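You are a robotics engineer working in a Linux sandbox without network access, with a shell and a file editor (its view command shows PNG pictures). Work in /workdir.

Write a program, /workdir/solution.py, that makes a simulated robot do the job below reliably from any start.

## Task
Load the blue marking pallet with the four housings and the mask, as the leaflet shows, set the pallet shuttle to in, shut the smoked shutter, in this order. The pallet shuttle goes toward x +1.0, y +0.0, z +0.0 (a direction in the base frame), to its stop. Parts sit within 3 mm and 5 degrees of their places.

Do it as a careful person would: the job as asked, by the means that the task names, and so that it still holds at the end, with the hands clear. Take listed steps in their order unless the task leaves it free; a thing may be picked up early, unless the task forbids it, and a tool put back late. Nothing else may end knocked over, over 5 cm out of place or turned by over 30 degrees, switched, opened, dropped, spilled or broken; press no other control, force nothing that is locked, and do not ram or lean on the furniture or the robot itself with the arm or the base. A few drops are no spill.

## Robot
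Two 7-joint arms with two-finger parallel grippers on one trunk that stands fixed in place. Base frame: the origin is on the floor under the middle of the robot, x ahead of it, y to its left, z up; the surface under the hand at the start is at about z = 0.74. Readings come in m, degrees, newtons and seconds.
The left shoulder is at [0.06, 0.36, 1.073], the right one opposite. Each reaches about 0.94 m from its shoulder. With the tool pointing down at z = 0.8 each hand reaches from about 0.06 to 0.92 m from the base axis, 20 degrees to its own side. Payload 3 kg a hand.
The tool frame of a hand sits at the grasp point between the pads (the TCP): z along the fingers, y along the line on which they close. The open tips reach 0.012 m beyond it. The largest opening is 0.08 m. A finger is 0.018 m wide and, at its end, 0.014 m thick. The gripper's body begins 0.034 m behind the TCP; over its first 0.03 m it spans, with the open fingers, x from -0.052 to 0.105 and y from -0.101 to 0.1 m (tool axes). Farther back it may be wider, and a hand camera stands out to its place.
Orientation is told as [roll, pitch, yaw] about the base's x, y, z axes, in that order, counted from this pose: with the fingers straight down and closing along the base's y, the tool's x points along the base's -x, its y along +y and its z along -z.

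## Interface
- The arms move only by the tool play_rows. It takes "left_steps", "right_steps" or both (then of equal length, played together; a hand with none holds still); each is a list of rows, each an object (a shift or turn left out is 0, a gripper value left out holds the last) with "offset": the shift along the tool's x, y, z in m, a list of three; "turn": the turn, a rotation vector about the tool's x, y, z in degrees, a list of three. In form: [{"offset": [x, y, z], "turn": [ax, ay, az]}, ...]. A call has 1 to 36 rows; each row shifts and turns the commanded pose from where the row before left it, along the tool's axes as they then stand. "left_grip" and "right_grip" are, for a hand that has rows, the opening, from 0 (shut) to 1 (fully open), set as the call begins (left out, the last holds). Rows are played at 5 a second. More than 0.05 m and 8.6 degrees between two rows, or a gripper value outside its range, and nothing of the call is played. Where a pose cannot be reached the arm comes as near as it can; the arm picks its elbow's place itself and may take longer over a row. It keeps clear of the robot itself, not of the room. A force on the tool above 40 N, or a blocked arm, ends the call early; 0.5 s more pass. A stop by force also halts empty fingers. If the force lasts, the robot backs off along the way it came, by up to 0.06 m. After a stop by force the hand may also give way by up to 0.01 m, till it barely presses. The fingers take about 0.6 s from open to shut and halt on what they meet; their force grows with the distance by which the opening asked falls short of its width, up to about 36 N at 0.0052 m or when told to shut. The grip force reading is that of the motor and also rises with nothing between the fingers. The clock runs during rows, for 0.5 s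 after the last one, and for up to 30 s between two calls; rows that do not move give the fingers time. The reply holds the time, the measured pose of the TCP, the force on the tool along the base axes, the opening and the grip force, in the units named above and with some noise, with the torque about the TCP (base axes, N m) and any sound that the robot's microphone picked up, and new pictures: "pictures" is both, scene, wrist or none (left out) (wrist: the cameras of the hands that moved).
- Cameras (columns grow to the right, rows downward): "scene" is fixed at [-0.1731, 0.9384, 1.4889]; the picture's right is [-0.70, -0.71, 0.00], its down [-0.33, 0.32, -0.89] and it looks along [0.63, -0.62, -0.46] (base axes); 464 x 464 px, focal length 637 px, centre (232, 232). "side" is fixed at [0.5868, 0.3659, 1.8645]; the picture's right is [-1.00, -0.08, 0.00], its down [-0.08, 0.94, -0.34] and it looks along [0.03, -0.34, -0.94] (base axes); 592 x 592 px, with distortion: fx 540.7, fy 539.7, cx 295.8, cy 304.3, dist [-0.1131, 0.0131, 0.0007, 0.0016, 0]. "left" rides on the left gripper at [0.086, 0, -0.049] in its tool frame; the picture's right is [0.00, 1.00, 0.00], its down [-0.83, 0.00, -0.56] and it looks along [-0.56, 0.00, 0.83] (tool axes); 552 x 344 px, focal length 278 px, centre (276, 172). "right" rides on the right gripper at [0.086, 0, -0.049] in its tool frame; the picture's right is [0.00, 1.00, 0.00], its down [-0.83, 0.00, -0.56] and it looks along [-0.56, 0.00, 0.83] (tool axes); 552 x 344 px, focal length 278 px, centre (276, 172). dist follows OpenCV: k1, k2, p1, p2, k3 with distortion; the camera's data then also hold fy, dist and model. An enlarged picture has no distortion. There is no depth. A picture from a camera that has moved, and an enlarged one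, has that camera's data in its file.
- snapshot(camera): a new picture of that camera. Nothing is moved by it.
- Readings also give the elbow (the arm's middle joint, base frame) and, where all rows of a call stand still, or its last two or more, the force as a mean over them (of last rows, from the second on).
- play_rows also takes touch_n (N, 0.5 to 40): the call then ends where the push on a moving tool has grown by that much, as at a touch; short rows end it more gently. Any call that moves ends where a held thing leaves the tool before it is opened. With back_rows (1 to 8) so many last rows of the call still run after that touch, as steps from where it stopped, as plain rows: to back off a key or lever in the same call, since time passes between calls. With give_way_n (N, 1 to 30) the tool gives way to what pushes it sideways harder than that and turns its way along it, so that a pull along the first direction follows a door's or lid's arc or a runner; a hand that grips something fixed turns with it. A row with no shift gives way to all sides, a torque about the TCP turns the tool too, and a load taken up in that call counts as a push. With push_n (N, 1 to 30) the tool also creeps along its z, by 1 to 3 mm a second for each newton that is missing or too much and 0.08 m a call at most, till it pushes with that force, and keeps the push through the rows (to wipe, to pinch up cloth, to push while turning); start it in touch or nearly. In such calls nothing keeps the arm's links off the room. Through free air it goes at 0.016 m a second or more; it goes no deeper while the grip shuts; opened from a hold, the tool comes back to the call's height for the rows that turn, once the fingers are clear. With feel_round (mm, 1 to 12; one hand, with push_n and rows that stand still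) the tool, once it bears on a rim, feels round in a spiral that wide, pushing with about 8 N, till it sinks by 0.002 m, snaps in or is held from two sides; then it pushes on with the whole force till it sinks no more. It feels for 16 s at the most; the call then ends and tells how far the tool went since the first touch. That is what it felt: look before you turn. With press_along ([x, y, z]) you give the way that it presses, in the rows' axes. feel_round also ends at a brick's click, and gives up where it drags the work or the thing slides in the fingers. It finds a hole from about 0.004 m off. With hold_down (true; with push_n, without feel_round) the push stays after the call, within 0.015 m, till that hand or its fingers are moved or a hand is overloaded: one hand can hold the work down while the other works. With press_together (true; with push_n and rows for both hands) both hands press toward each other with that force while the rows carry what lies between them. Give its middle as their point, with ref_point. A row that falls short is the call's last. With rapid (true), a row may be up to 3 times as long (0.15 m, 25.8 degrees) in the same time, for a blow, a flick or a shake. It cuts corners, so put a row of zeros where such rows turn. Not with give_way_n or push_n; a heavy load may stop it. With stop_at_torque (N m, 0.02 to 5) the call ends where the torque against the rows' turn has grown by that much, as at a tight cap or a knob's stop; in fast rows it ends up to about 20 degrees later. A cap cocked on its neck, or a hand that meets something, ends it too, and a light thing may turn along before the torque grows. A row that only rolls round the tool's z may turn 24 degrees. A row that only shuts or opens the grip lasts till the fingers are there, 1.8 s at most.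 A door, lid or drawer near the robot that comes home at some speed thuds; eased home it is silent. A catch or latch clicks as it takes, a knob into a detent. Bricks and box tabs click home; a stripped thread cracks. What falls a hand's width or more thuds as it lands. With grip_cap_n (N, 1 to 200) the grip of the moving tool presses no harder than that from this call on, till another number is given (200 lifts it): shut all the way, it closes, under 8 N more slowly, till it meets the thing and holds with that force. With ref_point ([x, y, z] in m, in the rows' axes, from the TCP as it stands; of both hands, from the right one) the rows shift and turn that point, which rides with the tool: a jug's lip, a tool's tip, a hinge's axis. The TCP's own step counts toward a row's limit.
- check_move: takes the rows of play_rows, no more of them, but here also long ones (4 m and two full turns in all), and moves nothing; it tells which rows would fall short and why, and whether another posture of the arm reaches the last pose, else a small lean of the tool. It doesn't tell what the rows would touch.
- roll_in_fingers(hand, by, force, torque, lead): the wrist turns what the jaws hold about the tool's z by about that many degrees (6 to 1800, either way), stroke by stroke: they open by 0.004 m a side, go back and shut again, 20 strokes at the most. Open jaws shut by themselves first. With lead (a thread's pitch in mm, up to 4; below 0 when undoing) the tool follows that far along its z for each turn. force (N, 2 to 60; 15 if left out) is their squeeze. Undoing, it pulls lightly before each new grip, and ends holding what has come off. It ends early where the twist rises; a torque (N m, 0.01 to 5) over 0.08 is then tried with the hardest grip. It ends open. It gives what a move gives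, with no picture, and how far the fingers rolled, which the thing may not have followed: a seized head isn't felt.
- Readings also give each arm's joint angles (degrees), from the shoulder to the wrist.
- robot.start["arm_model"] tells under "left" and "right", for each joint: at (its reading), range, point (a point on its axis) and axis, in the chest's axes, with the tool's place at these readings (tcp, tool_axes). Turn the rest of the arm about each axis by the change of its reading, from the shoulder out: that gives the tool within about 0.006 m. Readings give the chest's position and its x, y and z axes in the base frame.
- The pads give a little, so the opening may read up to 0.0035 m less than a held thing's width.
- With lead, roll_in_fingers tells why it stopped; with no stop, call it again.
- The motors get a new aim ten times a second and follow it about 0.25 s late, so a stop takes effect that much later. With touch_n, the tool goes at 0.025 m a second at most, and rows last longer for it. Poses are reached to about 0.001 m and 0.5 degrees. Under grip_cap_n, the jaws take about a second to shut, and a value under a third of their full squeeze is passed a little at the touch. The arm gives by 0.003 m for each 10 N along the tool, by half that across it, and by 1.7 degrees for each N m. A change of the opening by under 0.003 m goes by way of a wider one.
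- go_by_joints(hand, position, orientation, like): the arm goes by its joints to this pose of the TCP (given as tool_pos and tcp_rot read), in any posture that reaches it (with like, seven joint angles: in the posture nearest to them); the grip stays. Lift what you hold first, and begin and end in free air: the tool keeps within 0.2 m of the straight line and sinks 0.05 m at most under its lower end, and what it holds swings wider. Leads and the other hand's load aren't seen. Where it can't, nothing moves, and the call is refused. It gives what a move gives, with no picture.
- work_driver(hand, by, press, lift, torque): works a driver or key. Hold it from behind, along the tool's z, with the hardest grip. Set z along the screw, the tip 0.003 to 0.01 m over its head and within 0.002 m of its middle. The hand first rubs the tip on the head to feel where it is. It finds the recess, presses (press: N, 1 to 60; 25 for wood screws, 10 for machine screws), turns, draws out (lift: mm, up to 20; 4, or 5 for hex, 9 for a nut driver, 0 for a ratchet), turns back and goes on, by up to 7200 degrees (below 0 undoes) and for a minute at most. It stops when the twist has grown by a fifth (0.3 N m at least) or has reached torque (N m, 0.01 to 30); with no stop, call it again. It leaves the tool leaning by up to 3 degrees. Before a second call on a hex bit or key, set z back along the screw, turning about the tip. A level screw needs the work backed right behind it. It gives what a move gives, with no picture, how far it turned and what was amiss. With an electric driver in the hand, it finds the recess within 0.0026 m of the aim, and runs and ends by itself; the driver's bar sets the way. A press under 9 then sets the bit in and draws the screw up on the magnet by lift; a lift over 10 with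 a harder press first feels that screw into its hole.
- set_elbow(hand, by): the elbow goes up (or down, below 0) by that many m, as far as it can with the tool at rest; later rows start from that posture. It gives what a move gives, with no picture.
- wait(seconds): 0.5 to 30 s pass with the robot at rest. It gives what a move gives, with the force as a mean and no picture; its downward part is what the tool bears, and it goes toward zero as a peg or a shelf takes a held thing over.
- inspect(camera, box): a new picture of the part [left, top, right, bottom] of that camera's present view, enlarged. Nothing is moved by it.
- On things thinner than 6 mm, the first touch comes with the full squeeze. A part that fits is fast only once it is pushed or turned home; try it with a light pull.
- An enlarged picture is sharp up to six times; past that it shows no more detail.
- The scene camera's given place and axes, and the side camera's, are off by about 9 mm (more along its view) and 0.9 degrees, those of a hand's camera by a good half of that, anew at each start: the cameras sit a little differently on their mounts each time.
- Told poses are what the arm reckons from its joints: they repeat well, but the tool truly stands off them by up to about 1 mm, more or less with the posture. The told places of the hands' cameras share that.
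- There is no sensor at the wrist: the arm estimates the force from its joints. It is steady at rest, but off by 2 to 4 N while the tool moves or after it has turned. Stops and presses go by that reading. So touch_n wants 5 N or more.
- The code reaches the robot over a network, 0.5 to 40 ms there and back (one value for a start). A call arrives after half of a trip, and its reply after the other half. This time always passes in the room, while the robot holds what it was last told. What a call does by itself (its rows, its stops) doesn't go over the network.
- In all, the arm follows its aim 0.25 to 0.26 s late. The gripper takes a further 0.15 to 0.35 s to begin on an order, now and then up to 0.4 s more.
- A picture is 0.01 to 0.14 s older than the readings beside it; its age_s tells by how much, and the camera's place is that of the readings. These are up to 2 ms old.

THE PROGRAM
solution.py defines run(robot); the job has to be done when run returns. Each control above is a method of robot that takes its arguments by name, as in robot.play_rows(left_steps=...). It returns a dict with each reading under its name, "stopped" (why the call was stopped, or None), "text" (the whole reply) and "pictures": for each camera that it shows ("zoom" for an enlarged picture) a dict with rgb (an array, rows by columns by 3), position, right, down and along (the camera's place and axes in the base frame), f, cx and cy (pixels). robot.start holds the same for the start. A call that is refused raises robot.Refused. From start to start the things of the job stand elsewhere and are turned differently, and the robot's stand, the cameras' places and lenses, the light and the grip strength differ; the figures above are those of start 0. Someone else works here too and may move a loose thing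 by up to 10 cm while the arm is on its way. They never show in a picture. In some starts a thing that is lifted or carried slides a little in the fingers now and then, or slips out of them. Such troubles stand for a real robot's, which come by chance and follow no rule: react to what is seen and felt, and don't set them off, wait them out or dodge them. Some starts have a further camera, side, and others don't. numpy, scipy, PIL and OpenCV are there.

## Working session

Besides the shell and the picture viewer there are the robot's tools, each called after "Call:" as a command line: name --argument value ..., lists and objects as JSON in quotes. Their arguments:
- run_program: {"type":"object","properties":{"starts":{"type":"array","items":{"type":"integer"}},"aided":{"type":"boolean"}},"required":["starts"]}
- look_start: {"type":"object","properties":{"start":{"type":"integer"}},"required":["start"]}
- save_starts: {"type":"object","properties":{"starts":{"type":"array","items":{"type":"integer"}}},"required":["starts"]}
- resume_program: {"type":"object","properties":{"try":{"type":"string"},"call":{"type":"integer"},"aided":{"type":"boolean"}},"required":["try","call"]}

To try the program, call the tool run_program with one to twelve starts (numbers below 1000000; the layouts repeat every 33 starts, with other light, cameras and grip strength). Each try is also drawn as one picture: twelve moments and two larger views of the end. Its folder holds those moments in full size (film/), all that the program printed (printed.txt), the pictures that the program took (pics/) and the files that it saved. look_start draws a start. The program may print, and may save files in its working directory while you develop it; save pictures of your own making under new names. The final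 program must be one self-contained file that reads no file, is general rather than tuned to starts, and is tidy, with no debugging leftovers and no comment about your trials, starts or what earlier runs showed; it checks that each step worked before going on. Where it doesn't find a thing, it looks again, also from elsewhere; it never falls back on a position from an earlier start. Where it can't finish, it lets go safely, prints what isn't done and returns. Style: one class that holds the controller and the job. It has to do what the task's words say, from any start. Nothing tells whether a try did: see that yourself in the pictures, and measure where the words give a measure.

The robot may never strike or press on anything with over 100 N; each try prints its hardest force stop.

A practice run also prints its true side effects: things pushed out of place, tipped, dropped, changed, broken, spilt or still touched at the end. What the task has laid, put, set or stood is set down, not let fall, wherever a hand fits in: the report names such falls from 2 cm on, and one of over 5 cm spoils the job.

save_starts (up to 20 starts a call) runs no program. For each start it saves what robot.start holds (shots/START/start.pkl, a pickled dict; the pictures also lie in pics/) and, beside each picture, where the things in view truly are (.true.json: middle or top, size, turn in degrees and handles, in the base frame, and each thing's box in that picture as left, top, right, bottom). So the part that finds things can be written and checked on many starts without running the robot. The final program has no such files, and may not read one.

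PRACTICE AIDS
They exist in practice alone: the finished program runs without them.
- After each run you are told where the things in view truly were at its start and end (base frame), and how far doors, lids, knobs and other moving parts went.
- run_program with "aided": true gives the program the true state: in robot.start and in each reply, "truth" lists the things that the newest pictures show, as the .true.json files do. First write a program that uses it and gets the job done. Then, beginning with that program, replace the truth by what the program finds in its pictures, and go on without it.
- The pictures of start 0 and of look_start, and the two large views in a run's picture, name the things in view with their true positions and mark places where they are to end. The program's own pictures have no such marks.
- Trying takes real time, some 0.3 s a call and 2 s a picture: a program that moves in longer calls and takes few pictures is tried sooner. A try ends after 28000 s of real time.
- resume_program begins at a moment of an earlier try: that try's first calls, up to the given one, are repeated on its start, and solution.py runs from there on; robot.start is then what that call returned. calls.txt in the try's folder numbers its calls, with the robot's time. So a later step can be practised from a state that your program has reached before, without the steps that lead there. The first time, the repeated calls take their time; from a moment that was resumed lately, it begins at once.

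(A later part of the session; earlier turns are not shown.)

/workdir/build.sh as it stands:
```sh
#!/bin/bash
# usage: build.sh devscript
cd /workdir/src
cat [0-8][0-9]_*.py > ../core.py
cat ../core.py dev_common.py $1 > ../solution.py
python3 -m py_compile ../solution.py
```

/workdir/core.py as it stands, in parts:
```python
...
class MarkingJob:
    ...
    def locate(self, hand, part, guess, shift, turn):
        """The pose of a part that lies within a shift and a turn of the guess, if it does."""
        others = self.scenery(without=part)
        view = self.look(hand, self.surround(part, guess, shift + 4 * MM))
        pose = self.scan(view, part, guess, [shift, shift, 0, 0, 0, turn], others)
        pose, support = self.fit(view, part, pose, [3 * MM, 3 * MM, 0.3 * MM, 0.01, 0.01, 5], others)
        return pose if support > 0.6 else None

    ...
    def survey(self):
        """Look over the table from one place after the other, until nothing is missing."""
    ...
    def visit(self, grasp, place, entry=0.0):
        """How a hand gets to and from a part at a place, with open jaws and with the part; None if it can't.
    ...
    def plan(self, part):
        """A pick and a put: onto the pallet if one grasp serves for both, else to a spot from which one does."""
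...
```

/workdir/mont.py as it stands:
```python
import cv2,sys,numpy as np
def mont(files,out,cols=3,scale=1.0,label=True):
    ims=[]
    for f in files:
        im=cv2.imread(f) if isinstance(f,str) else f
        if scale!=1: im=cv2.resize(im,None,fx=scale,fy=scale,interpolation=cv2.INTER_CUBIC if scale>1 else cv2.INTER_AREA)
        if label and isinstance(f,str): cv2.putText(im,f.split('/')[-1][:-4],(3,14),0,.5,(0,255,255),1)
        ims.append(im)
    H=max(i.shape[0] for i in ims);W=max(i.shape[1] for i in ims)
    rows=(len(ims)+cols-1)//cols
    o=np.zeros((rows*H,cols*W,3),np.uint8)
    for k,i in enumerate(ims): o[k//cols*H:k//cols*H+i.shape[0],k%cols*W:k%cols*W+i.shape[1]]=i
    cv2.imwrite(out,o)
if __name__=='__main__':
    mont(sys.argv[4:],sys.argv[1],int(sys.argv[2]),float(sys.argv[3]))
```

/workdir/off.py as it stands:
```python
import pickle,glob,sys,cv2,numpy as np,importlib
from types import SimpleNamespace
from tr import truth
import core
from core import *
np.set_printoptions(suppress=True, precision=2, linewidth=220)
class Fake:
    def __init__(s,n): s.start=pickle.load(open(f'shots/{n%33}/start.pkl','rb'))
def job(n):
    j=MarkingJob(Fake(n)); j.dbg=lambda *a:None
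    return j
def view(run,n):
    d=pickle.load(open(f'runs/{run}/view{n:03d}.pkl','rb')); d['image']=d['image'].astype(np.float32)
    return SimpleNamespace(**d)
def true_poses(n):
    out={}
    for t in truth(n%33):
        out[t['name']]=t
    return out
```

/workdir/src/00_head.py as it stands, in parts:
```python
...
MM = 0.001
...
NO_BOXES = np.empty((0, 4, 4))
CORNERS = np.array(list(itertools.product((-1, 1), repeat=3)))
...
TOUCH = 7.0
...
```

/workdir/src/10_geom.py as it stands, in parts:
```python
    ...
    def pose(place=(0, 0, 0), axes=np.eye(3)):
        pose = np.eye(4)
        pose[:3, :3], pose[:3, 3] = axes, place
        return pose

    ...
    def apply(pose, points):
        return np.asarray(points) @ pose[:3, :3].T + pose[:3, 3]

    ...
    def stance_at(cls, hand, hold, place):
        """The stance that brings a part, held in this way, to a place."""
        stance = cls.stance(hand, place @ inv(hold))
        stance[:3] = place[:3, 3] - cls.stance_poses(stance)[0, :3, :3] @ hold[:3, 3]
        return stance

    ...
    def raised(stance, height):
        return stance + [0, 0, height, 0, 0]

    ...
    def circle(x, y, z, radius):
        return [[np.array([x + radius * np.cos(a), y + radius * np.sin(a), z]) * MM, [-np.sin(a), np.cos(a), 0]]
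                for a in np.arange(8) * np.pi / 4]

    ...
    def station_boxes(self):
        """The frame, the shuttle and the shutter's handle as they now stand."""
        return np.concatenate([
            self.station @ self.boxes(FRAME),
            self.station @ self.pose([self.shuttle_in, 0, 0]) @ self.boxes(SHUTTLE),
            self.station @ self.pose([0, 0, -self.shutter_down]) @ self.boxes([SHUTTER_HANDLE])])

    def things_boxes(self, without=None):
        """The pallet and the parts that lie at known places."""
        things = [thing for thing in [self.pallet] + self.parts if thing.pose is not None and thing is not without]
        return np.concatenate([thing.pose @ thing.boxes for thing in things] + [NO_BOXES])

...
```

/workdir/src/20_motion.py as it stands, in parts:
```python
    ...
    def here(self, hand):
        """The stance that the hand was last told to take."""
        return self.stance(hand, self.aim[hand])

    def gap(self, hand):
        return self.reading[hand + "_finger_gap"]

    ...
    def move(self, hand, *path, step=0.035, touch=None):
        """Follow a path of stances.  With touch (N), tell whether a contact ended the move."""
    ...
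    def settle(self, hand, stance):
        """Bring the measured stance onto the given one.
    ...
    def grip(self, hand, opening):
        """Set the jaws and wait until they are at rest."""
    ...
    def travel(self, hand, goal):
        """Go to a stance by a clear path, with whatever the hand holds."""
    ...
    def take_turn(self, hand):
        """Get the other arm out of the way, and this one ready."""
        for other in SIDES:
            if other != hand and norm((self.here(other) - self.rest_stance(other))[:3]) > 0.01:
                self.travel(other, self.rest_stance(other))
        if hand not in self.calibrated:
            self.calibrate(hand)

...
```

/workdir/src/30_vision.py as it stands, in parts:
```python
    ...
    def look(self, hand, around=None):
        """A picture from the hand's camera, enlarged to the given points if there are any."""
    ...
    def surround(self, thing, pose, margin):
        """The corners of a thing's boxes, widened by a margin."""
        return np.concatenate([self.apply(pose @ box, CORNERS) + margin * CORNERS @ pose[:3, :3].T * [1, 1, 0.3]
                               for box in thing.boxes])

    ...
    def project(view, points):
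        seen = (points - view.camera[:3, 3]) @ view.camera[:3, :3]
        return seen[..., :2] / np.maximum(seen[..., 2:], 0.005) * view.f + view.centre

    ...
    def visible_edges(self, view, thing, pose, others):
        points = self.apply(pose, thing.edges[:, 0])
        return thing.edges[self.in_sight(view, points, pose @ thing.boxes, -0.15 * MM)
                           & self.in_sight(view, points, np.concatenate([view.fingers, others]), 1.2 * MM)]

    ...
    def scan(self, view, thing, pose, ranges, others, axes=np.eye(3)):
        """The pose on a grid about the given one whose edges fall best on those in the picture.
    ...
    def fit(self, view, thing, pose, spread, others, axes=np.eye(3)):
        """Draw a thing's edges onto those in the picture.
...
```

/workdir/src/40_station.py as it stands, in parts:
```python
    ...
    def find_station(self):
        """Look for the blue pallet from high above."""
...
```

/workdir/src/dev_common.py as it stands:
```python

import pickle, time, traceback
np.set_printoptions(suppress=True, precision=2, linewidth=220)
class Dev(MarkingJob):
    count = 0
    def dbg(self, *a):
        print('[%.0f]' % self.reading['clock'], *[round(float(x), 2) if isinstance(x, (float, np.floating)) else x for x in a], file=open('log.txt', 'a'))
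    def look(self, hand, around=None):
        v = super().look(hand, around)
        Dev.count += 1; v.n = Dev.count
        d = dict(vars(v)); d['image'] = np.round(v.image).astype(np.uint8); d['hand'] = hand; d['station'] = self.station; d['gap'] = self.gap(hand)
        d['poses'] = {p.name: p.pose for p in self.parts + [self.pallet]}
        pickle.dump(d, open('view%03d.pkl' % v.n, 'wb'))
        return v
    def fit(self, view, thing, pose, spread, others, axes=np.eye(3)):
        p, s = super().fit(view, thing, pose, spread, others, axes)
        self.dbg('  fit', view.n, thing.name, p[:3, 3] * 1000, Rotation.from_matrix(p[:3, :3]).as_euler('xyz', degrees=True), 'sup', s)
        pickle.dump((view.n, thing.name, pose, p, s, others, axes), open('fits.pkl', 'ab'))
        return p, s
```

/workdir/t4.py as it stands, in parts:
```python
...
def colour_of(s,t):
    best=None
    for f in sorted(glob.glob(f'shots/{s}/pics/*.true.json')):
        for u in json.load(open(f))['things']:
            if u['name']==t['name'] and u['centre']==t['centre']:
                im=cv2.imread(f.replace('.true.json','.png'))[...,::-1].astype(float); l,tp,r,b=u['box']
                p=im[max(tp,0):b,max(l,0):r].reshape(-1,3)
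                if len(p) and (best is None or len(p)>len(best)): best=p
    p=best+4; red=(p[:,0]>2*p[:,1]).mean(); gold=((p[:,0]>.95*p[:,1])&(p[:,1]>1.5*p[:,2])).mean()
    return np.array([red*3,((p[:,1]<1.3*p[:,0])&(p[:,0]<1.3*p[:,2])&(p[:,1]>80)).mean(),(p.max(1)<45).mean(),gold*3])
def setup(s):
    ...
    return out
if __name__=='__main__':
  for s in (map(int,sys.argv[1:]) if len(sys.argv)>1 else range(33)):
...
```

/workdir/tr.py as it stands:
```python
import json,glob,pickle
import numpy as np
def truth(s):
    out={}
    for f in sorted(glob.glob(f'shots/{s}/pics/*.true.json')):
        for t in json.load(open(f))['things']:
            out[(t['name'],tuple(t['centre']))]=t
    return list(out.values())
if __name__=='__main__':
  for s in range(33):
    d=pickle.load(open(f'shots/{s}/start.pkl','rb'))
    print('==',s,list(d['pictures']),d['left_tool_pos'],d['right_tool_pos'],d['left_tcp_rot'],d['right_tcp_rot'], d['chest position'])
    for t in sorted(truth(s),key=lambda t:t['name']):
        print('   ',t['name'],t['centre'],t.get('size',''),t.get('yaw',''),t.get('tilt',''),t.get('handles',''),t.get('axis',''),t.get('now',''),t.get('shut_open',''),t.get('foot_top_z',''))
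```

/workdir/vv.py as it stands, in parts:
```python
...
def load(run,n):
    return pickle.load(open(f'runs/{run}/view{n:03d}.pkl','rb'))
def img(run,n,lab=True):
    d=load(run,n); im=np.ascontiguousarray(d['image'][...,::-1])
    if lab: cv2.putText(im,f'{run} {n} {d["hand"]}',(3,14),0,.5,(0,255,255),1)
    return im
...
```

```bash
cd /workdir && sed -i "s/if u\['name'\]==t\['name'\] and u\['centre'\]==t\['centre'\]:/if u['name']==t['name'] and u['centre']==t['centre'] and 'box' in u:/" t4.py && export OMP_NUM_THREADS=1 OPENBLAS_NUM_THREADS=1; python3 t4.py
```

```text
0 0.69 red l(y-122>-90 t-10 m15,13) | sil l(y-57>-90 t-20 m14,12) | bla l(y-84>-90 t-0 m16,11) | gol r(y38>90 t-10 m15,13) | gre l(y-59>0 t-20 m11,14) 3s
1 0.69 red l(y-66>-90 t-10 m15,13) | sil r(y171>90 t-0 m10,11) | bla l(y-79>-90 t-0 m16,11) | gol r(y28>90 t-10 m15,13) | gre l(y-64>0 t-20 m9,14) 3s
2 0.48 red r(y111>90 t10 m15,13) | sil l(y-45>-90 t-0 m16,11) | bla l(y-15>-90 t-0 m16,11) | gol r(y65>90 t-10 m15,13) | gre l(y-116>0 t-10 m15,15) 3s
3 0.43 red r(y102>90 t10 m15,13) | sil r(y46>90 t-0 m16,11) | bla l(y72>-180 t32 m12,9 ASIDE) NOROUTE3 l(y-90>-90 t-0 m13,11) | gol r(y106>90 t-10 m15,13) | gre l(y40>-0 t-0 m16,16) 3s
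4 0.54 red r(y59>90 t10 m15,13) | sil l(y-140>-90 t-0 m16,11) | bla l(y-162>-90 t-0 m16,11) | gol l(y-175>-90 t32 m11,12) | gre l(y-67>0 t-0 m16,16) 3s
5 0.54 red l(y-105>-90 t-10 m15,13) | sil r(y13>90 t-0 m16,11) | bla l(y-112>-90 t-0 m16,11) | gol r(y19>90 t-10 m15,13) | gre l(y3>0 t-0 m16,16) 3s
6 0.64 red l(y-43>-90 t-10 m15,13) | sil r(y203>90 t20 m14,11) | bla l(y-45>-90 t-0 m16,11) | gol r(y22>90 t-10 m15,13) | gre l(y-82>0 t-20 m14,14) 3s
7 0.64 red l(y-54>-90 t-10 m15,13) | sil l(y-53>-90 t-0 m16,11) | bla l(y-145>-90 t-0 m16,11) | gol r(y81>90 t-10 m15,13) | gre l(y69>0 t-0 m14,16) 3s
8 0.73 red l(y-28>-90 t-10 m15,13) | sil l(y-83>-90 t-0 m16,11) | bla l(y-153>-90 t-0 m16,11) | gol r(y26>90 t-10 m15,13) | gre l(y-121>-180 t32 m11,12) 2s
9 0.64 red l(y-35>-90 t-10 m15,13) | sil r(y112>90 t-0 m16,11) | bla l(y-35>-90 t-0 m16,11) | gol r(y137>90 t-10 m15,13) | gre l(y76>0 t-0 m16,16) 4s
10 0.73 red l(y-4>-90 t-10 m15,13) | sil l(y-94>-90 t-0 m9,10) | bla l(y-30>-90 t-0 m16,8) | gol r(y13>90 t-20 m10,11) | gre l(y-70>0 t-10 m14,15) 3s
11 0.73 red l(y-36>-90 t-20 m14,11) | sil r(y85>90 t-0 m16,9) | bla l(y-137>-90 t-0 m15,8) | gol r(y114>90 t-10 m15,13) | gre l(y-32>0 t-0 m16,14) 2s
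12 0.69 red l(y-163>-90 t-10 m15,13) | sil l(y-123>-90 t-0 m16,11) | bla l(y-86>-90 t-10 m10,7) | gol r(y170>90 t20 m10,11) | gre l(y60>-0 t-0 m16,16) 3s
13 0.69 red l(y-118>-90 t-10 m15,13) | sil r(y48>90 t-0 m16,11) | bla l(y-90>-90 t-0 m16,11) | gol r(y68>90 t-10 m15,13) | gre l(y83>0 t-0 m16,16) 3s
14 0.64 red l(y-89>-90 t-10 m15,13) | sil r(y150>90 t-0 m16,11) | bla l(y-73>-90 t-0 m16,11) | gol r(y61>90 t-10 m15,13) | gre l(y-93>0 t-0 m11,16) 3s
15 0.54 red l(y-103>-90 t-10 m15,13) | sil l(y-171>-90 t-0 m16,11) | bla l(y-100>-90 t-0 m16,11) | gol r(y85>90 t-10 m15,13) | gre l(y73>0 t-0 m16,16) 3s
16 0.43 red l(y-72>-0 t-20 m14,7 ASIDE) l(y-90>-90 t-10 m15,13) | sil l(y-79>-90 t-0 m16,11) | bla l(y-73>-90 t-0 m16,11) | gol r(y179>90 t-10 m15,13) | gre l(y-69>-0 t-0 m16,16) 4s
17 0.73 red l(y-67>-90 t-0 m16,11) | sil r(y73>90 t-0 m16,9) | bla l(y-117>-90 t-0 m16,8) | gol r(y166>90 t-10 m15,13) | gre l(y-72>0 t-0 m16,14) 3s
18 0.58 red l(y-108>-90 t-20 m10,12) | sil r(y124>90 t-0 m16,11) | bla l(y55>-90 t20 m12,11) | gol r(y91>90 t-10 m15,13) | gre l(y89>0 t-0 m16,16) 3s
19 0.43 red r(y132>90 t10 m15,13) | sil l(y-43>-90 t-0 m16,11) | bla l(y-19>-90 t20 m14,12) | gol r(y65>0 t-20 m14,7 ASIDE) r(y90>90 t10 m14,13) | gre l(y22>-0 t-0 m16,16) 4s
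20 0.64 red l(y-100>-90 t-10 m10,13) | sil r(y32>90 t-0 m15,11) | bla l(y-74>-90 t-0 m16,11) | gol r(y89>90 t-10 m15,13) | gre l(y-181>-90 t32 m11,7) 4s
21 0.54 red l(y-141>-90 t20 m9,11) | sil r(y92>90 t-0 m16,11) | bla l(y-4>-90 t-0 m16,11) | gol FAIL | gre l(y-45>0 t-0 m16,16) 3s
22 0.69 red l(y-20>-90 t-10 m15,13) | sil r(y3>90 t-0 m16,11) | bla l(y-115>-90 t-0 m16,11) | gol l(y-169>-90 t32 m6,6) | gre l(y-88>-0 t-0 m16,16) 3s
23 0.79 red l(y57>-90 t-10 m15,12) | sil r(y151>90 t10 m13,11 ASIDE) l(y-90>-90 t-20 m13,11) | bla l(y-142>-90 t-10 m15,3) | gol r(y24>90 t-20 m14,8) | gre l(y-3>0 t-10 m15,14) 2s
24 0.64 red l(y-52>-90 t10 m13,13) | sil r(y187>90 t20 m13,11) | bla l(y-34>-90 t-0 m16,11) | gol r(y24>90 t-10 m15,13) | gre l(y-90>0 t-0 m16,16) 4s
25 0.69 red l(y-125>-90 t-10 m15,13) | sil r(y31>90 t-0 m16,11) | bla l(y-64>-90 t-0 m16,11) | gol r(y34>90 t-10 m15,13) | gre l(y-29>-0 t-0 m16,16) 3s
26 0.64 red l(y-102>-90 t-10 m15,13) | sil r(y127>90 t-0 m16,11) | bla l(y-48>-90 t-0 m16,11) | gol r(y178>90 t-10 m15,13) | gre l(y42>0 t-10 m8,15) 3s
27 0.58 red l(y-15>-90 t-10 m15,13) | sil l(y-186>-180 t20 m8,7 ASIDE) r(y90>90 t20 m13,11) | bla l(y-22>-90 t-0 m16,11) | gol r(y59>90 t-10 m15,13) | gre l(y-119>0 t-10 m15,15) 4s
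28 0.64 red l(y-5>-90 t-10 m15,13) | sil r(y150>90 t-0 m16,11) | bla l(y-152>-180 t32 m5,9 ASIDE) l(y-90>-90 t-0 m13,11) | gol r(y20>90 t-10 m15,13) | gre l(y65>0 t-0 m16,16) 4s
29 0.73 red l(y-45>-90 t-10 m15,13) | sil l(y28>-90 t-20 m11,11) | bla l(y-61>-90 t-0 m16,11) | gol r(y47>90 t-10 m15,13) | gre l(y6>0 t-10 m15,15) 3s
30 0.64 red l(y2>-90 t-20 m7,11) | sil l(y-124>-90 t-0 m16,11) | bla l(y-29>-90 t-0 m16,11) | gol r(y32>90 t-10 m15,13) | gre l(y14>0 t-0 m16,16) 2s
31 0.54 red l(y-119>-90 t-10 m15,13) | sil r(y76>90 t-0 m16,11) | bla l(y-104>-90 t-0 m16,11) | gol r(y179>90 t-10 m15,13) | gre l(y-35>0 t-0 m16,16) 3s
32 0.69 red l(y-45>-90 t-10 m15,13) | sil r(y-66>90 t-10 m10,7) | bla l(y-159>-90 t-0 m16,11) | gol r(y115>90 t-10 m15,13) | gre l(y-6>-0 t-0 m16,16) 3s
```

```bash
cd /workdir && cat > draw.py <<'EOF'
from t4 import *
from mont import mont
def top(j,extra=(),title=''):
    S=700; im=np.full((int(.7*S),int(1.0*S),3),255,np.uint8); x0,y0=j.station[:2,3]
    def px(p): return np.stack([(y0+.5-p[:,1])*S,(x0+.42-p[:,0])*S],1).astype(np.int32)
    def poly(b,c,t=1): cv2.polylines(im,[cv2.convexHull(px(j.apply(b,CORNERS)))],True,c,t)
    for b in j.station_boxes(): poly(b,(90,90,90))
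    for b in j.leaflet: poly(b,(0,150,0))
    for p,c in zip(j.parts+[j.pallet],[(0,0,255),(160,160,160),(0,0,0),(0,180,220),(120,0,120),(255,0,0)]):
        if p.pose is not None:
            for b in p.pose@p.boxes: poly(b,c,2)
    for b in extra: poly(b,(255,120,0))
    cv2.putText(im,title,(5,20),0,.7,(0,0,0),2)
    return im
if __name__=='__main__':
    mont([top(setup(int(s)),title=s) for s in sys.argv[1:]],'v/a.png',3,0.8)
EOF
python3 draw.py 21 3 28 27 22 4; python3 -c "
from tr import *
for s in (21,22,27):
  for t in truth(s):
    if t['name'] in('leaflet','sensor housing','marking pallet'): print(s,t['name'],t['centre'],t['yaw'])
"
```

```text
21 sensor housing [0.58, 0.17, 0.751] -141.0
21 sensor housing [0.522, -0.273, 0.751] -88.0
21 sensor housing [0.495, 0.265, 0.751] -4.0
21 sensor housing [0.652, -0.201, 0.751] 34.0
21 marking pallet [0.535, -0.01, 0.785] -90.0
22 sensor housing [0.571, 0.337, 0.751] 160.0
22 sensor housing [0.663, -0.281, 0.751] -177.0
22 sensor housing [0.755, 0.306, 0.751] -115.0
22 sensor housing [0.525, 0.143, 0.751] -169.0
22 marking pallet [0.685, 0.04, 0.785] -90.0
27 sensor housing [0.729, 0.377, 0.751] -15.0
27 sensor housing [0.635, -0.125, 0.751] 84.0
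27 sensor housing [0.478, 0.211, 0.751] 158.0
27 sensor housing [0.57, -0.169, 0.751] -121.0
27 leaflet [0.847, -0.324, 0.873] -93.0
27 marking pallet [0.585, 0.04, 0.785] -90.0
```

View /workdir/v/a.png

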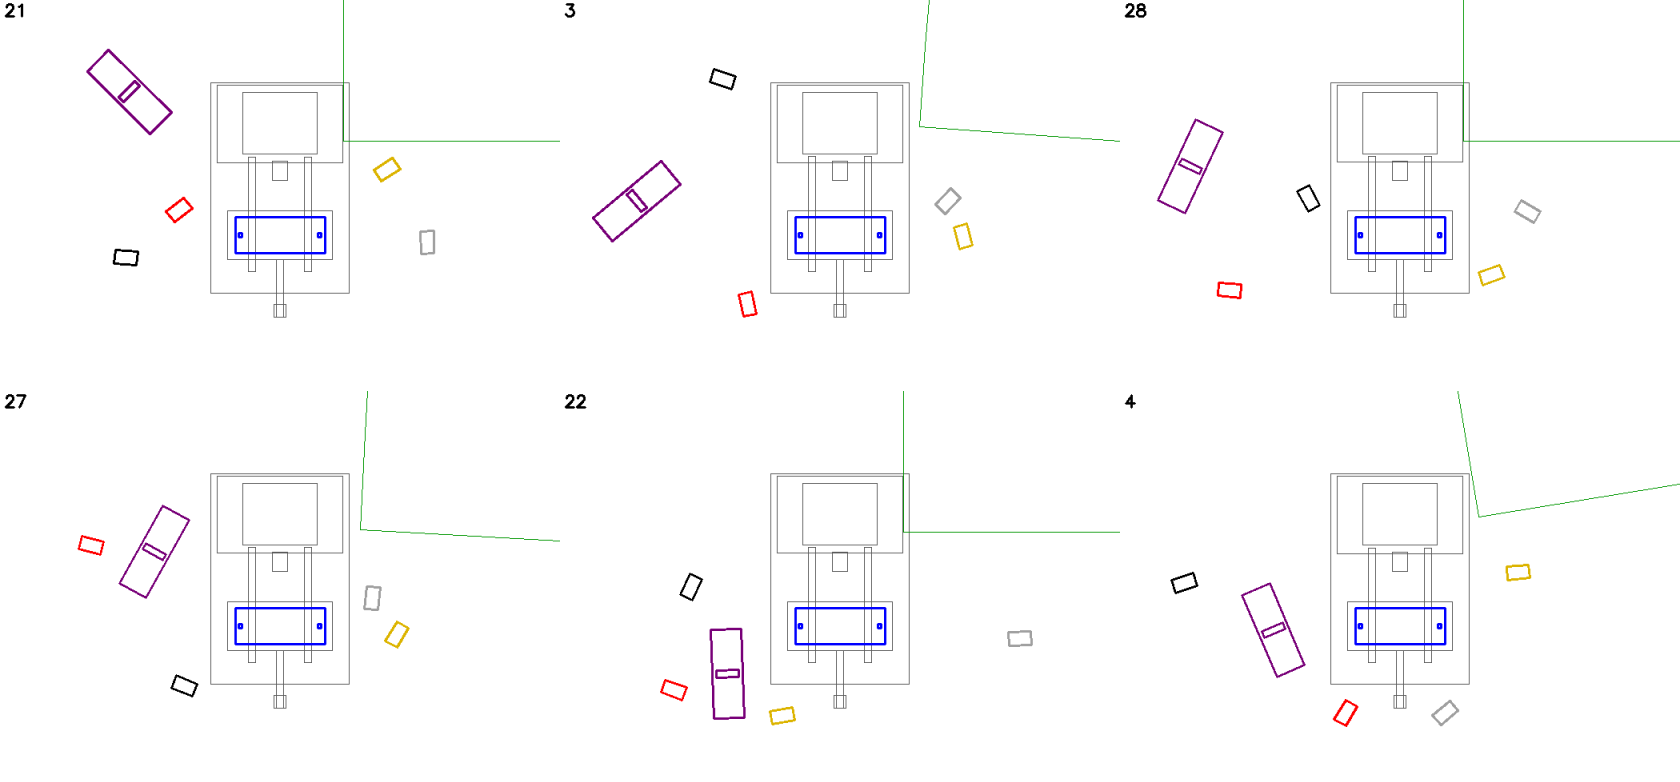

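```bash
cd /workdir && cat > src/70_handle.py <<'EOF'

    # ------------------------------------------------------------------ picking and putting

    def holding(self, hand):
        grasp = self.held[hand]
        return grasp is not None and abs(self.gap(hand) - grasp.width + MM) < 4 * MM

    def pick(self, visit):
        """Look at the part from just above, take it and lift it."""
        grasp = visit.grasp
        hand, part = grasp.hand, grasp.part
        self.take_turn(hand)
        self.travel(hand, visit.stance + visit.bare[-1])
        self.grip(hand, visit.opening)
        pose = self.locate(hand, part, part.pose, 5 * MM, 8)
        if pose is None:
            raise RuntimeError(f"the {part.name} is no longer where it lay")
        part.pose = pose
        stance = self.stance_at(hand, grasp.hold, pose)
        self.move(hand, *(stance + visit.bare[::-1]), step=5 * MM, touch=TOUCH)
        if self.tool(hand)[2, 3] > stance[2] + 2 * MM:
            self.move(hand, stance + visit.bare[-1])
            raise RuntimeError(f"the fingers met something on the way to the {part.name}")
        self.grip(hand, 0)
        self.held[hand] = grasp
        if not self.holding(hand):
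            self.held[hand] = None
            self.grip(hand, visit.opening)
            self.move(hand, *(stance + visit.bare), step=10 * MM)
            raise RuntimeError(f"the fingers did not get the {part.name}")
        offset = self.apply(inv(self.tool(hand)), pose[:3, 3])
        grasp.hold = self.pose([offset[0], 0, offset[2]], grasp.hold[:3, :3])
        part.pose = None
        self.move(hand, *(stance + visit.laden), step=10 * MM)

    def sight(self, hand):
        """See in one picture where the pallet is and how the part sits in the fingers."""
        grasp = self.held[hand]
        part, tool = grasp.part, self.tool(hand)
        pose = tool @ grasp.hold
        view = self.look(hand, np.concatenate([self.surround(part, pose, 10 * MM),
                                               self.surround(part, self.pallet.pose @ part.seat, 18 * MM)]))
        pose = self.scan(view, part, pose, [4 * MM, 0, 4 * MM, 0, 10, 0], NO_BOXES, tool[:3, :3])
        pose, support = self.fit(view, part, pose, [2 * MM, 0.5 * MM, 2 * MM, 0.7, 5, 0.7], NO_BOXES, tool[:3, :3])
        if support > 0.5:
            grasp.hold = inv(tool) @ pose
        others = np.concatenate([self.things_boxes(without=self.pallet), pose @ part.boxes])
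        pose = self.scan(view, self.pallet, self.pallet.pose, [3 * MM, 3 * MM, 0, 0, 0, 0], others)
        pose, support = self.fit(view, self.pallet, pose, [2 * MM, 2 * MM, 0.3 * MM, 0.05, 0.05, 1], others)
        if support > 0.5:
            self.pallet.pose = pose

    def lower(self, hand, stance):
        """Sink till the load bears; tell whether that was at the height of the stance."""
        self.move(hand, self.raised(self.here(hand), stance[2] - self.tool(hand)[2, 3] - 4 * MM), step=2 * MM, touch=TOUCH)
        self.dbg('   lower', (self.tool(hand)[:3, 3] - stance[:3]) * 1000, self.reading[hand + '_force'], bool(self.reading['stopped']))
        return self.tool(hand)[2, 3] < stance[2] + 2 * MM

    def put(self, visit):
        """Carry the part over, set it down and let go."""
        grasp = visit.grasp
        hand, part = grasp.hand, grasp.part
        self.travel(hand, visit.stance + visit.laden[-1])
        seat = inv(self.pallet.pose) @ visit.place
        if visit.entry:
            self.sight(hand)
        place = self.pallet.pose @ seat
        stance = self.stance_at(hand, grasp.hold, place)
        self.move(hand, *(stance + visit.laden[::-1]), step=5 * MM, touch=TOUCH)
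        for shift in np.array([(0, 0), (0, 0), (0, 0.7), (0, -0.7), (0.7, 0), (-0.7, 0), (0, 1.4), (0, -1.4)]) * MM:
            if visit.entry:
                self.sight(hand)
                place = self.pallet.pose @ seat
                stance = self.stance_at(hand, grasp.hold, place) + [*shift, 0, 0, 0]
                self.settle(hand, stance + visit.laden[0])
            if self.lower(hand, stance):
                break
            self.move(hand, self.raised(self.here(hand), 4 * MM))
        else:
            raise RuntimeError(f"the {part.name} does not go into its place")
        self.grip(hand, visit.opening)
        self.held[hand], part.pose = None, place
        self.move(hand, *(stance + visit.bare), step=10 * MM)
        part.loaded = visit.entry > 0
        self.locate(hand, part, place, 3 * MM, 0) if not visit.entry else self.look(hand, self.surround(self.pallet, self.pallet.pose, 10 * MM))
EOF
cat > src/dev_load.py <<'EOF'
def run(robot):
    j = Dev(robot)
    try:
        j.find_station(); j.survey()
        for part in j.parts:
            for attempt in range(5):
                try:
                    j.survey()
                    pick, put = j.plan(part)
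                    j.dbg('plan', part.name, pick.grasp.hand, pick.stance * [1000, 1000, 1000, 1, 1], put.stance * [1000, 1000, 1000, 1, 1], put.entry)
                    j.pick(pick); j.dbg('picked', j.gap(pick.grasp.hand) * 1000); j.put(put)
                    if part.loaded: break
                except RuntimeError as e:
                    j.dbg('TROUBLE', e); print('TROUBLE', e)
                    if any(j.held.values()): return
                    for p in j.parts:
                        if not p.loaded: p.pose = None
    except Exception:
        traceback.print_exc()
    j.dbg('end', time.process_time())
EOF
./build.sh dev_load.py
```

```text
(no output)
```

Call:
run_program --starts '[5]'

```text
start 5: the program ran to its end; ended at 178 s after 140 calls; force stops 0; side effects: wm silver is still touched; picture: runs/009_start5/film.png
truly, at the start (base frame, m): sensor housing middle [0.523, 0.266, 0.751], turned 75.0 degrees; sensor housing middle [0.572, -0.245, 0.751], turned -167.0 degrees; sensor housing middle [0.475, 0.322, 0.751], turned 68.0 degrees; sensor housing middle [0.496, -0.099, 0.751], turned 19.0 degrees; marking mask middle [0.634, 0.319, 0.751], turned -87.0 degrees; pallet shuttle middle [0.523, 0.09, 0.763], slid to 0.0 (shut 0.0, open 0.195); smoked shutter middle [0.668, 0.09, 0.894], slid to 0.0846 (shut 0.0, open 0.085); marking pallet middle [0.535, 0.09, 0.785], turned -90.0 degrees; leaflet middle [0.796, -0.281, 0.873], turned -90.0 degrees
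truly, at the end (base frame, m): sensor housing middle [0.534, 0.138, 0.782], turned 90.0 degrees; sensor housing middle [0.528, 0.095, 0.798], turned 91.0 degrees; sensor housing middle [0.475, 0.322, 0.751], turned 68.0 degrees; sensor housing middle [0.496, -0.099, 0.751], turned 19.0 degrees; marking mask middle [0.634, 0.319, 0.751], turned -87.0 degrees; pallet shuttle middle [0.523, 0.09, 0.763], slid to 0.0 (shut 0.0, open 0.195); smoked shutter middle [0.668, 0.09, 0.894], slid to 0.0846 (shut 0.0, open 0.085); marking pallet middle [0.534, 0.09, 0.785], turned -90.0 degrees; reflector box middle [0.507, -0.728, 0.751], turned -85.0 degrees
truly, parts that move: pallet shuttle slides from 0 (shut) to 195 (open) mm: 0 at the start, 0 to 0.2 on the way, 0 at the end; smoked shutter slides from 0 (shut) to 85 (open) mm: 84.6 at the start, 84.6 to 84.6 on the way, 84.6 at the end
TROUBLE the red housing is no longer where it lay
TROUBLE the silver housing does not go into its place
```

```bash
cd /workdir && cat runs/009_start5/log.txt | cut -c1-170
```

```text
[21]   fit 2 pallet [538.83  92.04 784.03] [ 0.08  0.25 -0.07] sup 0.99
[25]   fit 3 pallet [533.01  93.73 783.9 ] [-0.31  0.3  -0.06] sup 0.92
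[28]   fit 4 pallet [536.58  92.04 785.25] [ 0.03  0.23 -0.01] sup 0.99
[28] calib right [-1.53 -6.27  1.55] [-0.25 -0.16  0.03] [535.06  89.98 779.78] -0.17 0.19
[31]   fit 6 mask [636.5  319.49 740.08] [ 0.   -0.    3.25] sup 0.86
[31]   fit 7 gold housing [496.72 -99.74 750.98] [  0.    -0.   108.51] sup 0.7
[31]   fit 8 silver housing [ 572.23 -245.18  750.97] [  0.    -0.   102.69] sup 0.72
[38]   fit 9 pallet [533.65  93.78 780.46] [ 0.43 -0.04  0.06] sup 1.0
[42]   fit 10 pallet [538.17  92.01 780.72] [ 0.01 -0.25  0.12] sup 0.92
[45]   fit 11 pallet [533.06  94.   779.67] [ 0.34 -0.09  0.06] sup 0.98
[45] calib left [-2.83  1.13  1.67] [ 0.08 -0.09 -0.45] [535.06  90.64 779.57] 0.36 0.28
[48]   fit 13 black housing [474.11 323.75 750.99] [ -0.     0.   159.38] sup 0.71
[48]   fit 14 red housing [522.56 268.06 750.98] [ -0.    -0.   164.94] sup 0.78
[48] plan red housing left [ 522.79  268.89  764.45 -105.06  -10.  ] [534.76 139.5  796.04 -89.64 -10.  ] 0.01
[55]   fit 15 red housing [527.37 262.39 750.98] [ -0.   -0.  176.6] sup 0.11
[55] TROUBLE the red housing is no longer where it lay
[62]   fit 17 mask [636.52 319.43 740.07] [ 0.   -0.    3.27] sup 0.89
[62]   fit 18 gold housing [496.74 -99.91 750.98] [  0.    -0.   108.52] sup 0.71
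[62]   fit 19 silver housing [ 572.29 -245.56  750.98] [  0.    -0.   102.78] sup 0.72
[68]   fit 21 black housing [473.99 323.6  750.99] [  0.     0.   159.37] sup 0.69
[68]   fit 22 red housing [555.46 323.77 750.98] [ -0.    -0.   172.81] sup 0.78
[68] plan red housing left [555.57 324.63 764.45 -97.19 -10.  ] [534.76 139.5  796.04 -89.64 -10.  ] 0.01
[74]   fit 23 red housing [556.37 321.37 750.69] [  0.    -0.   172.57] sup 0.81
[82] picked 39.2
[85]   fit 24 red housing [534.73 138.85 821.99] [  -0.84    0.22 -179.76] sup 0.86
[85]   fit 24 pallet [534.89  90.39 779.5 ] [-0.    0.    0.41] sup 0.9
[87]   fit 25 red housing [534.36 138.91 792.07] [   1.1     0.14 -179.92] sup 0.85
[87]   fit 25 pallet [534.99  90.53 779.42] [-0.01  0.    0.32] sup 0.96
[94]    lower [ 0.27 -0.09 -0.56] [-0.3, 0.6, 0.5] True
[98] plan silver housing left [ 570.62 -245.94  765.5    12.78  -20.  ] [534.88 109.24 796.94 -89.68 -20.01] 0.01
[105]   fit 27 silver housing [ 572.46 -244.26  750.42] [ -0.    -0.   103.42] sup 0.98
[113] picked 39.2
[118]   fit 28 silver housing [515.53 106.92 820.91] [-0.15 -0.11  0.33] sup 0.98
[118]   fit 28 pallet [534.96  90.94 779.39] [-0.01  0.    0.37] sup 1.0
[121]   fit 29 silver housing [535.81 107.87 795.41] [10.5  -0.13  0.31] sup 0.72
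[121]   fit 29 pallet [534.91  87.94 779.36] [-0.02  0.    0.34] sup 1.0
[126]    lower [-0.06  0.36  8.15] [-0.2, -1.4, 1.6] True
[127]   fit 30 silver housing [534.56  99.67 794.5 ] [ 0.26 -0.11  0.29] sup 0.81
[127]   fit 30 pallet [534.82  84.94 779.33] [-0.02  0.    0.41] sup 0.94
[134]    lower [ 0.53 -0.13  3.43] [-0.1, -1.4, 1.1] True
[135]   fit 31 silver housing [535.04 103.04 783.49] [ 3.07 -0.29  0.26] sup 0.36
[135]   fit 31 pallet [534.96  82.73 779.34] [-0.02  0.    0.46] sup 0.73
[142]    lower [0.42 0.87 3.52] [-0.7, -0.5, -0.9] True
[143]   fit 32 silver housing [534.64 101.79 784.36] [ 2.66 -0.13  0.56] sup 0.4
[143]   fit 32 pallet [534.9   80.23 779.48] [-0.01  0.    0.58] sup 0.57
[150]    lower [-0.06 -0.13  8.67] [-0.2, 0.5, 0.8] True
[151]   fit 33 silver housing [534.83 100.87 792.63] [13.26 -0.07  0.54] sup 0.8
[151]   fit 33 pallet [534.9   78.43 779.48] [-0.01  0.    0.58] sup 0.0
[157]    lower [0.4  0.37 6.58] [-0.5, -0.1, 0.4] True
[158]   fit 34 silver housing [535.71  97.38 787.44] [ 0.04 -0.35  0.37] sup 0.35
[158]   fit 34 pallet [533.72  77.25 779.45] [-0.01  0.    0.57] sup 0.55
[164]    lower [1.28 0.96 7.71] [3.3, 1.2, -0.6] True
[165]   fit 35 silver housing [532.3   94.57 789.12] [-8.2  -0.03  0.92] sup 0.22
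[165]   fit 35 pallet [529.98  80.   779.38] [-0.02  0.    0.72] sup 0.75
[171]    lower [-0.02  0.   11.39] [0.1, -0.2, 0.4] True
[172]   fit 36 silver housing [529.62  98.27 794.49] [-5.8  -0.08  0.76] sup 0.32
[172]   fit 36 pallet [528.45  76.86 779.41] [-0.02  0.    0.64] sup 0.8
[178]    lower [ 0.18  0.55 11.26] [0.3, 0.9, 1.3] True
[178] TROUBLE the silver housing does not go into its place
```

```bash
cd /workdir && cat > ov.py <<'EOF'
from off import *
from mont import mont
def fits(run):
    out=[]; f=open(f'runs/{run}/fits.pkl','rb')
    while True:
        try: out.append(pickle.load(f))
        except EOFError: return out
def overlay(j,v,items,scale=1.5,gain=1.0):
    im=cv2.resize(np.clip(v.image[...,::-1]*gain,0,255).astype(np.uint8),None,fx=scale,fy=scale,interpolation=cv2.INTER_CUBIC)
    for thing,pose,others in items:
        e=j.visible_edges(v,thing,pose,others)
        for p in (j.project(v,j.apply(pose,e[:,0]))+.5)*scale-.5:
            if np.abs(p).max()<5000: cv2.circle(im,(int(p[0]*16),int(p[1]*16)),16,(0,255,255) if thing.name=='pallet' else (0,255,0),-1,cv2.LINE_AA,4)
    return im
if __name__=='__main__':
    cols,scale=int(sys.argv[1]),float(sys.argv[2]); ims=[]
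    for a in sys.argv[3:]:
        run,ns=a.split(':'); j=job(int(run.split('start')[1])); F=fits(run); th={t.name:t for t in j.parts+[j.pallet]+list(getattr(j,'controls',[]))}
        for n in ns.split(','):
            raw=n.endswith('r'); n=int(n.rstrip('r')); v=view(run,n)
            last={f[1]:f for f in F if f[0]==n}
            im=overlay(j,v,[] if raw else [(th[f[1]],f[3],f[5]) for f in last.values() if f[1] in th],scale,1.4)
            cv2.putText(im,f'{run} {n}',(3,14),0,.5,(255,255,255),1); ims.append(im)
    mont(ims,'v/a.png',cols)
EOF
python3 ov.py 2 1.5 009_start5:24,25,28,29,29r,26
```

```text
(no output)
```

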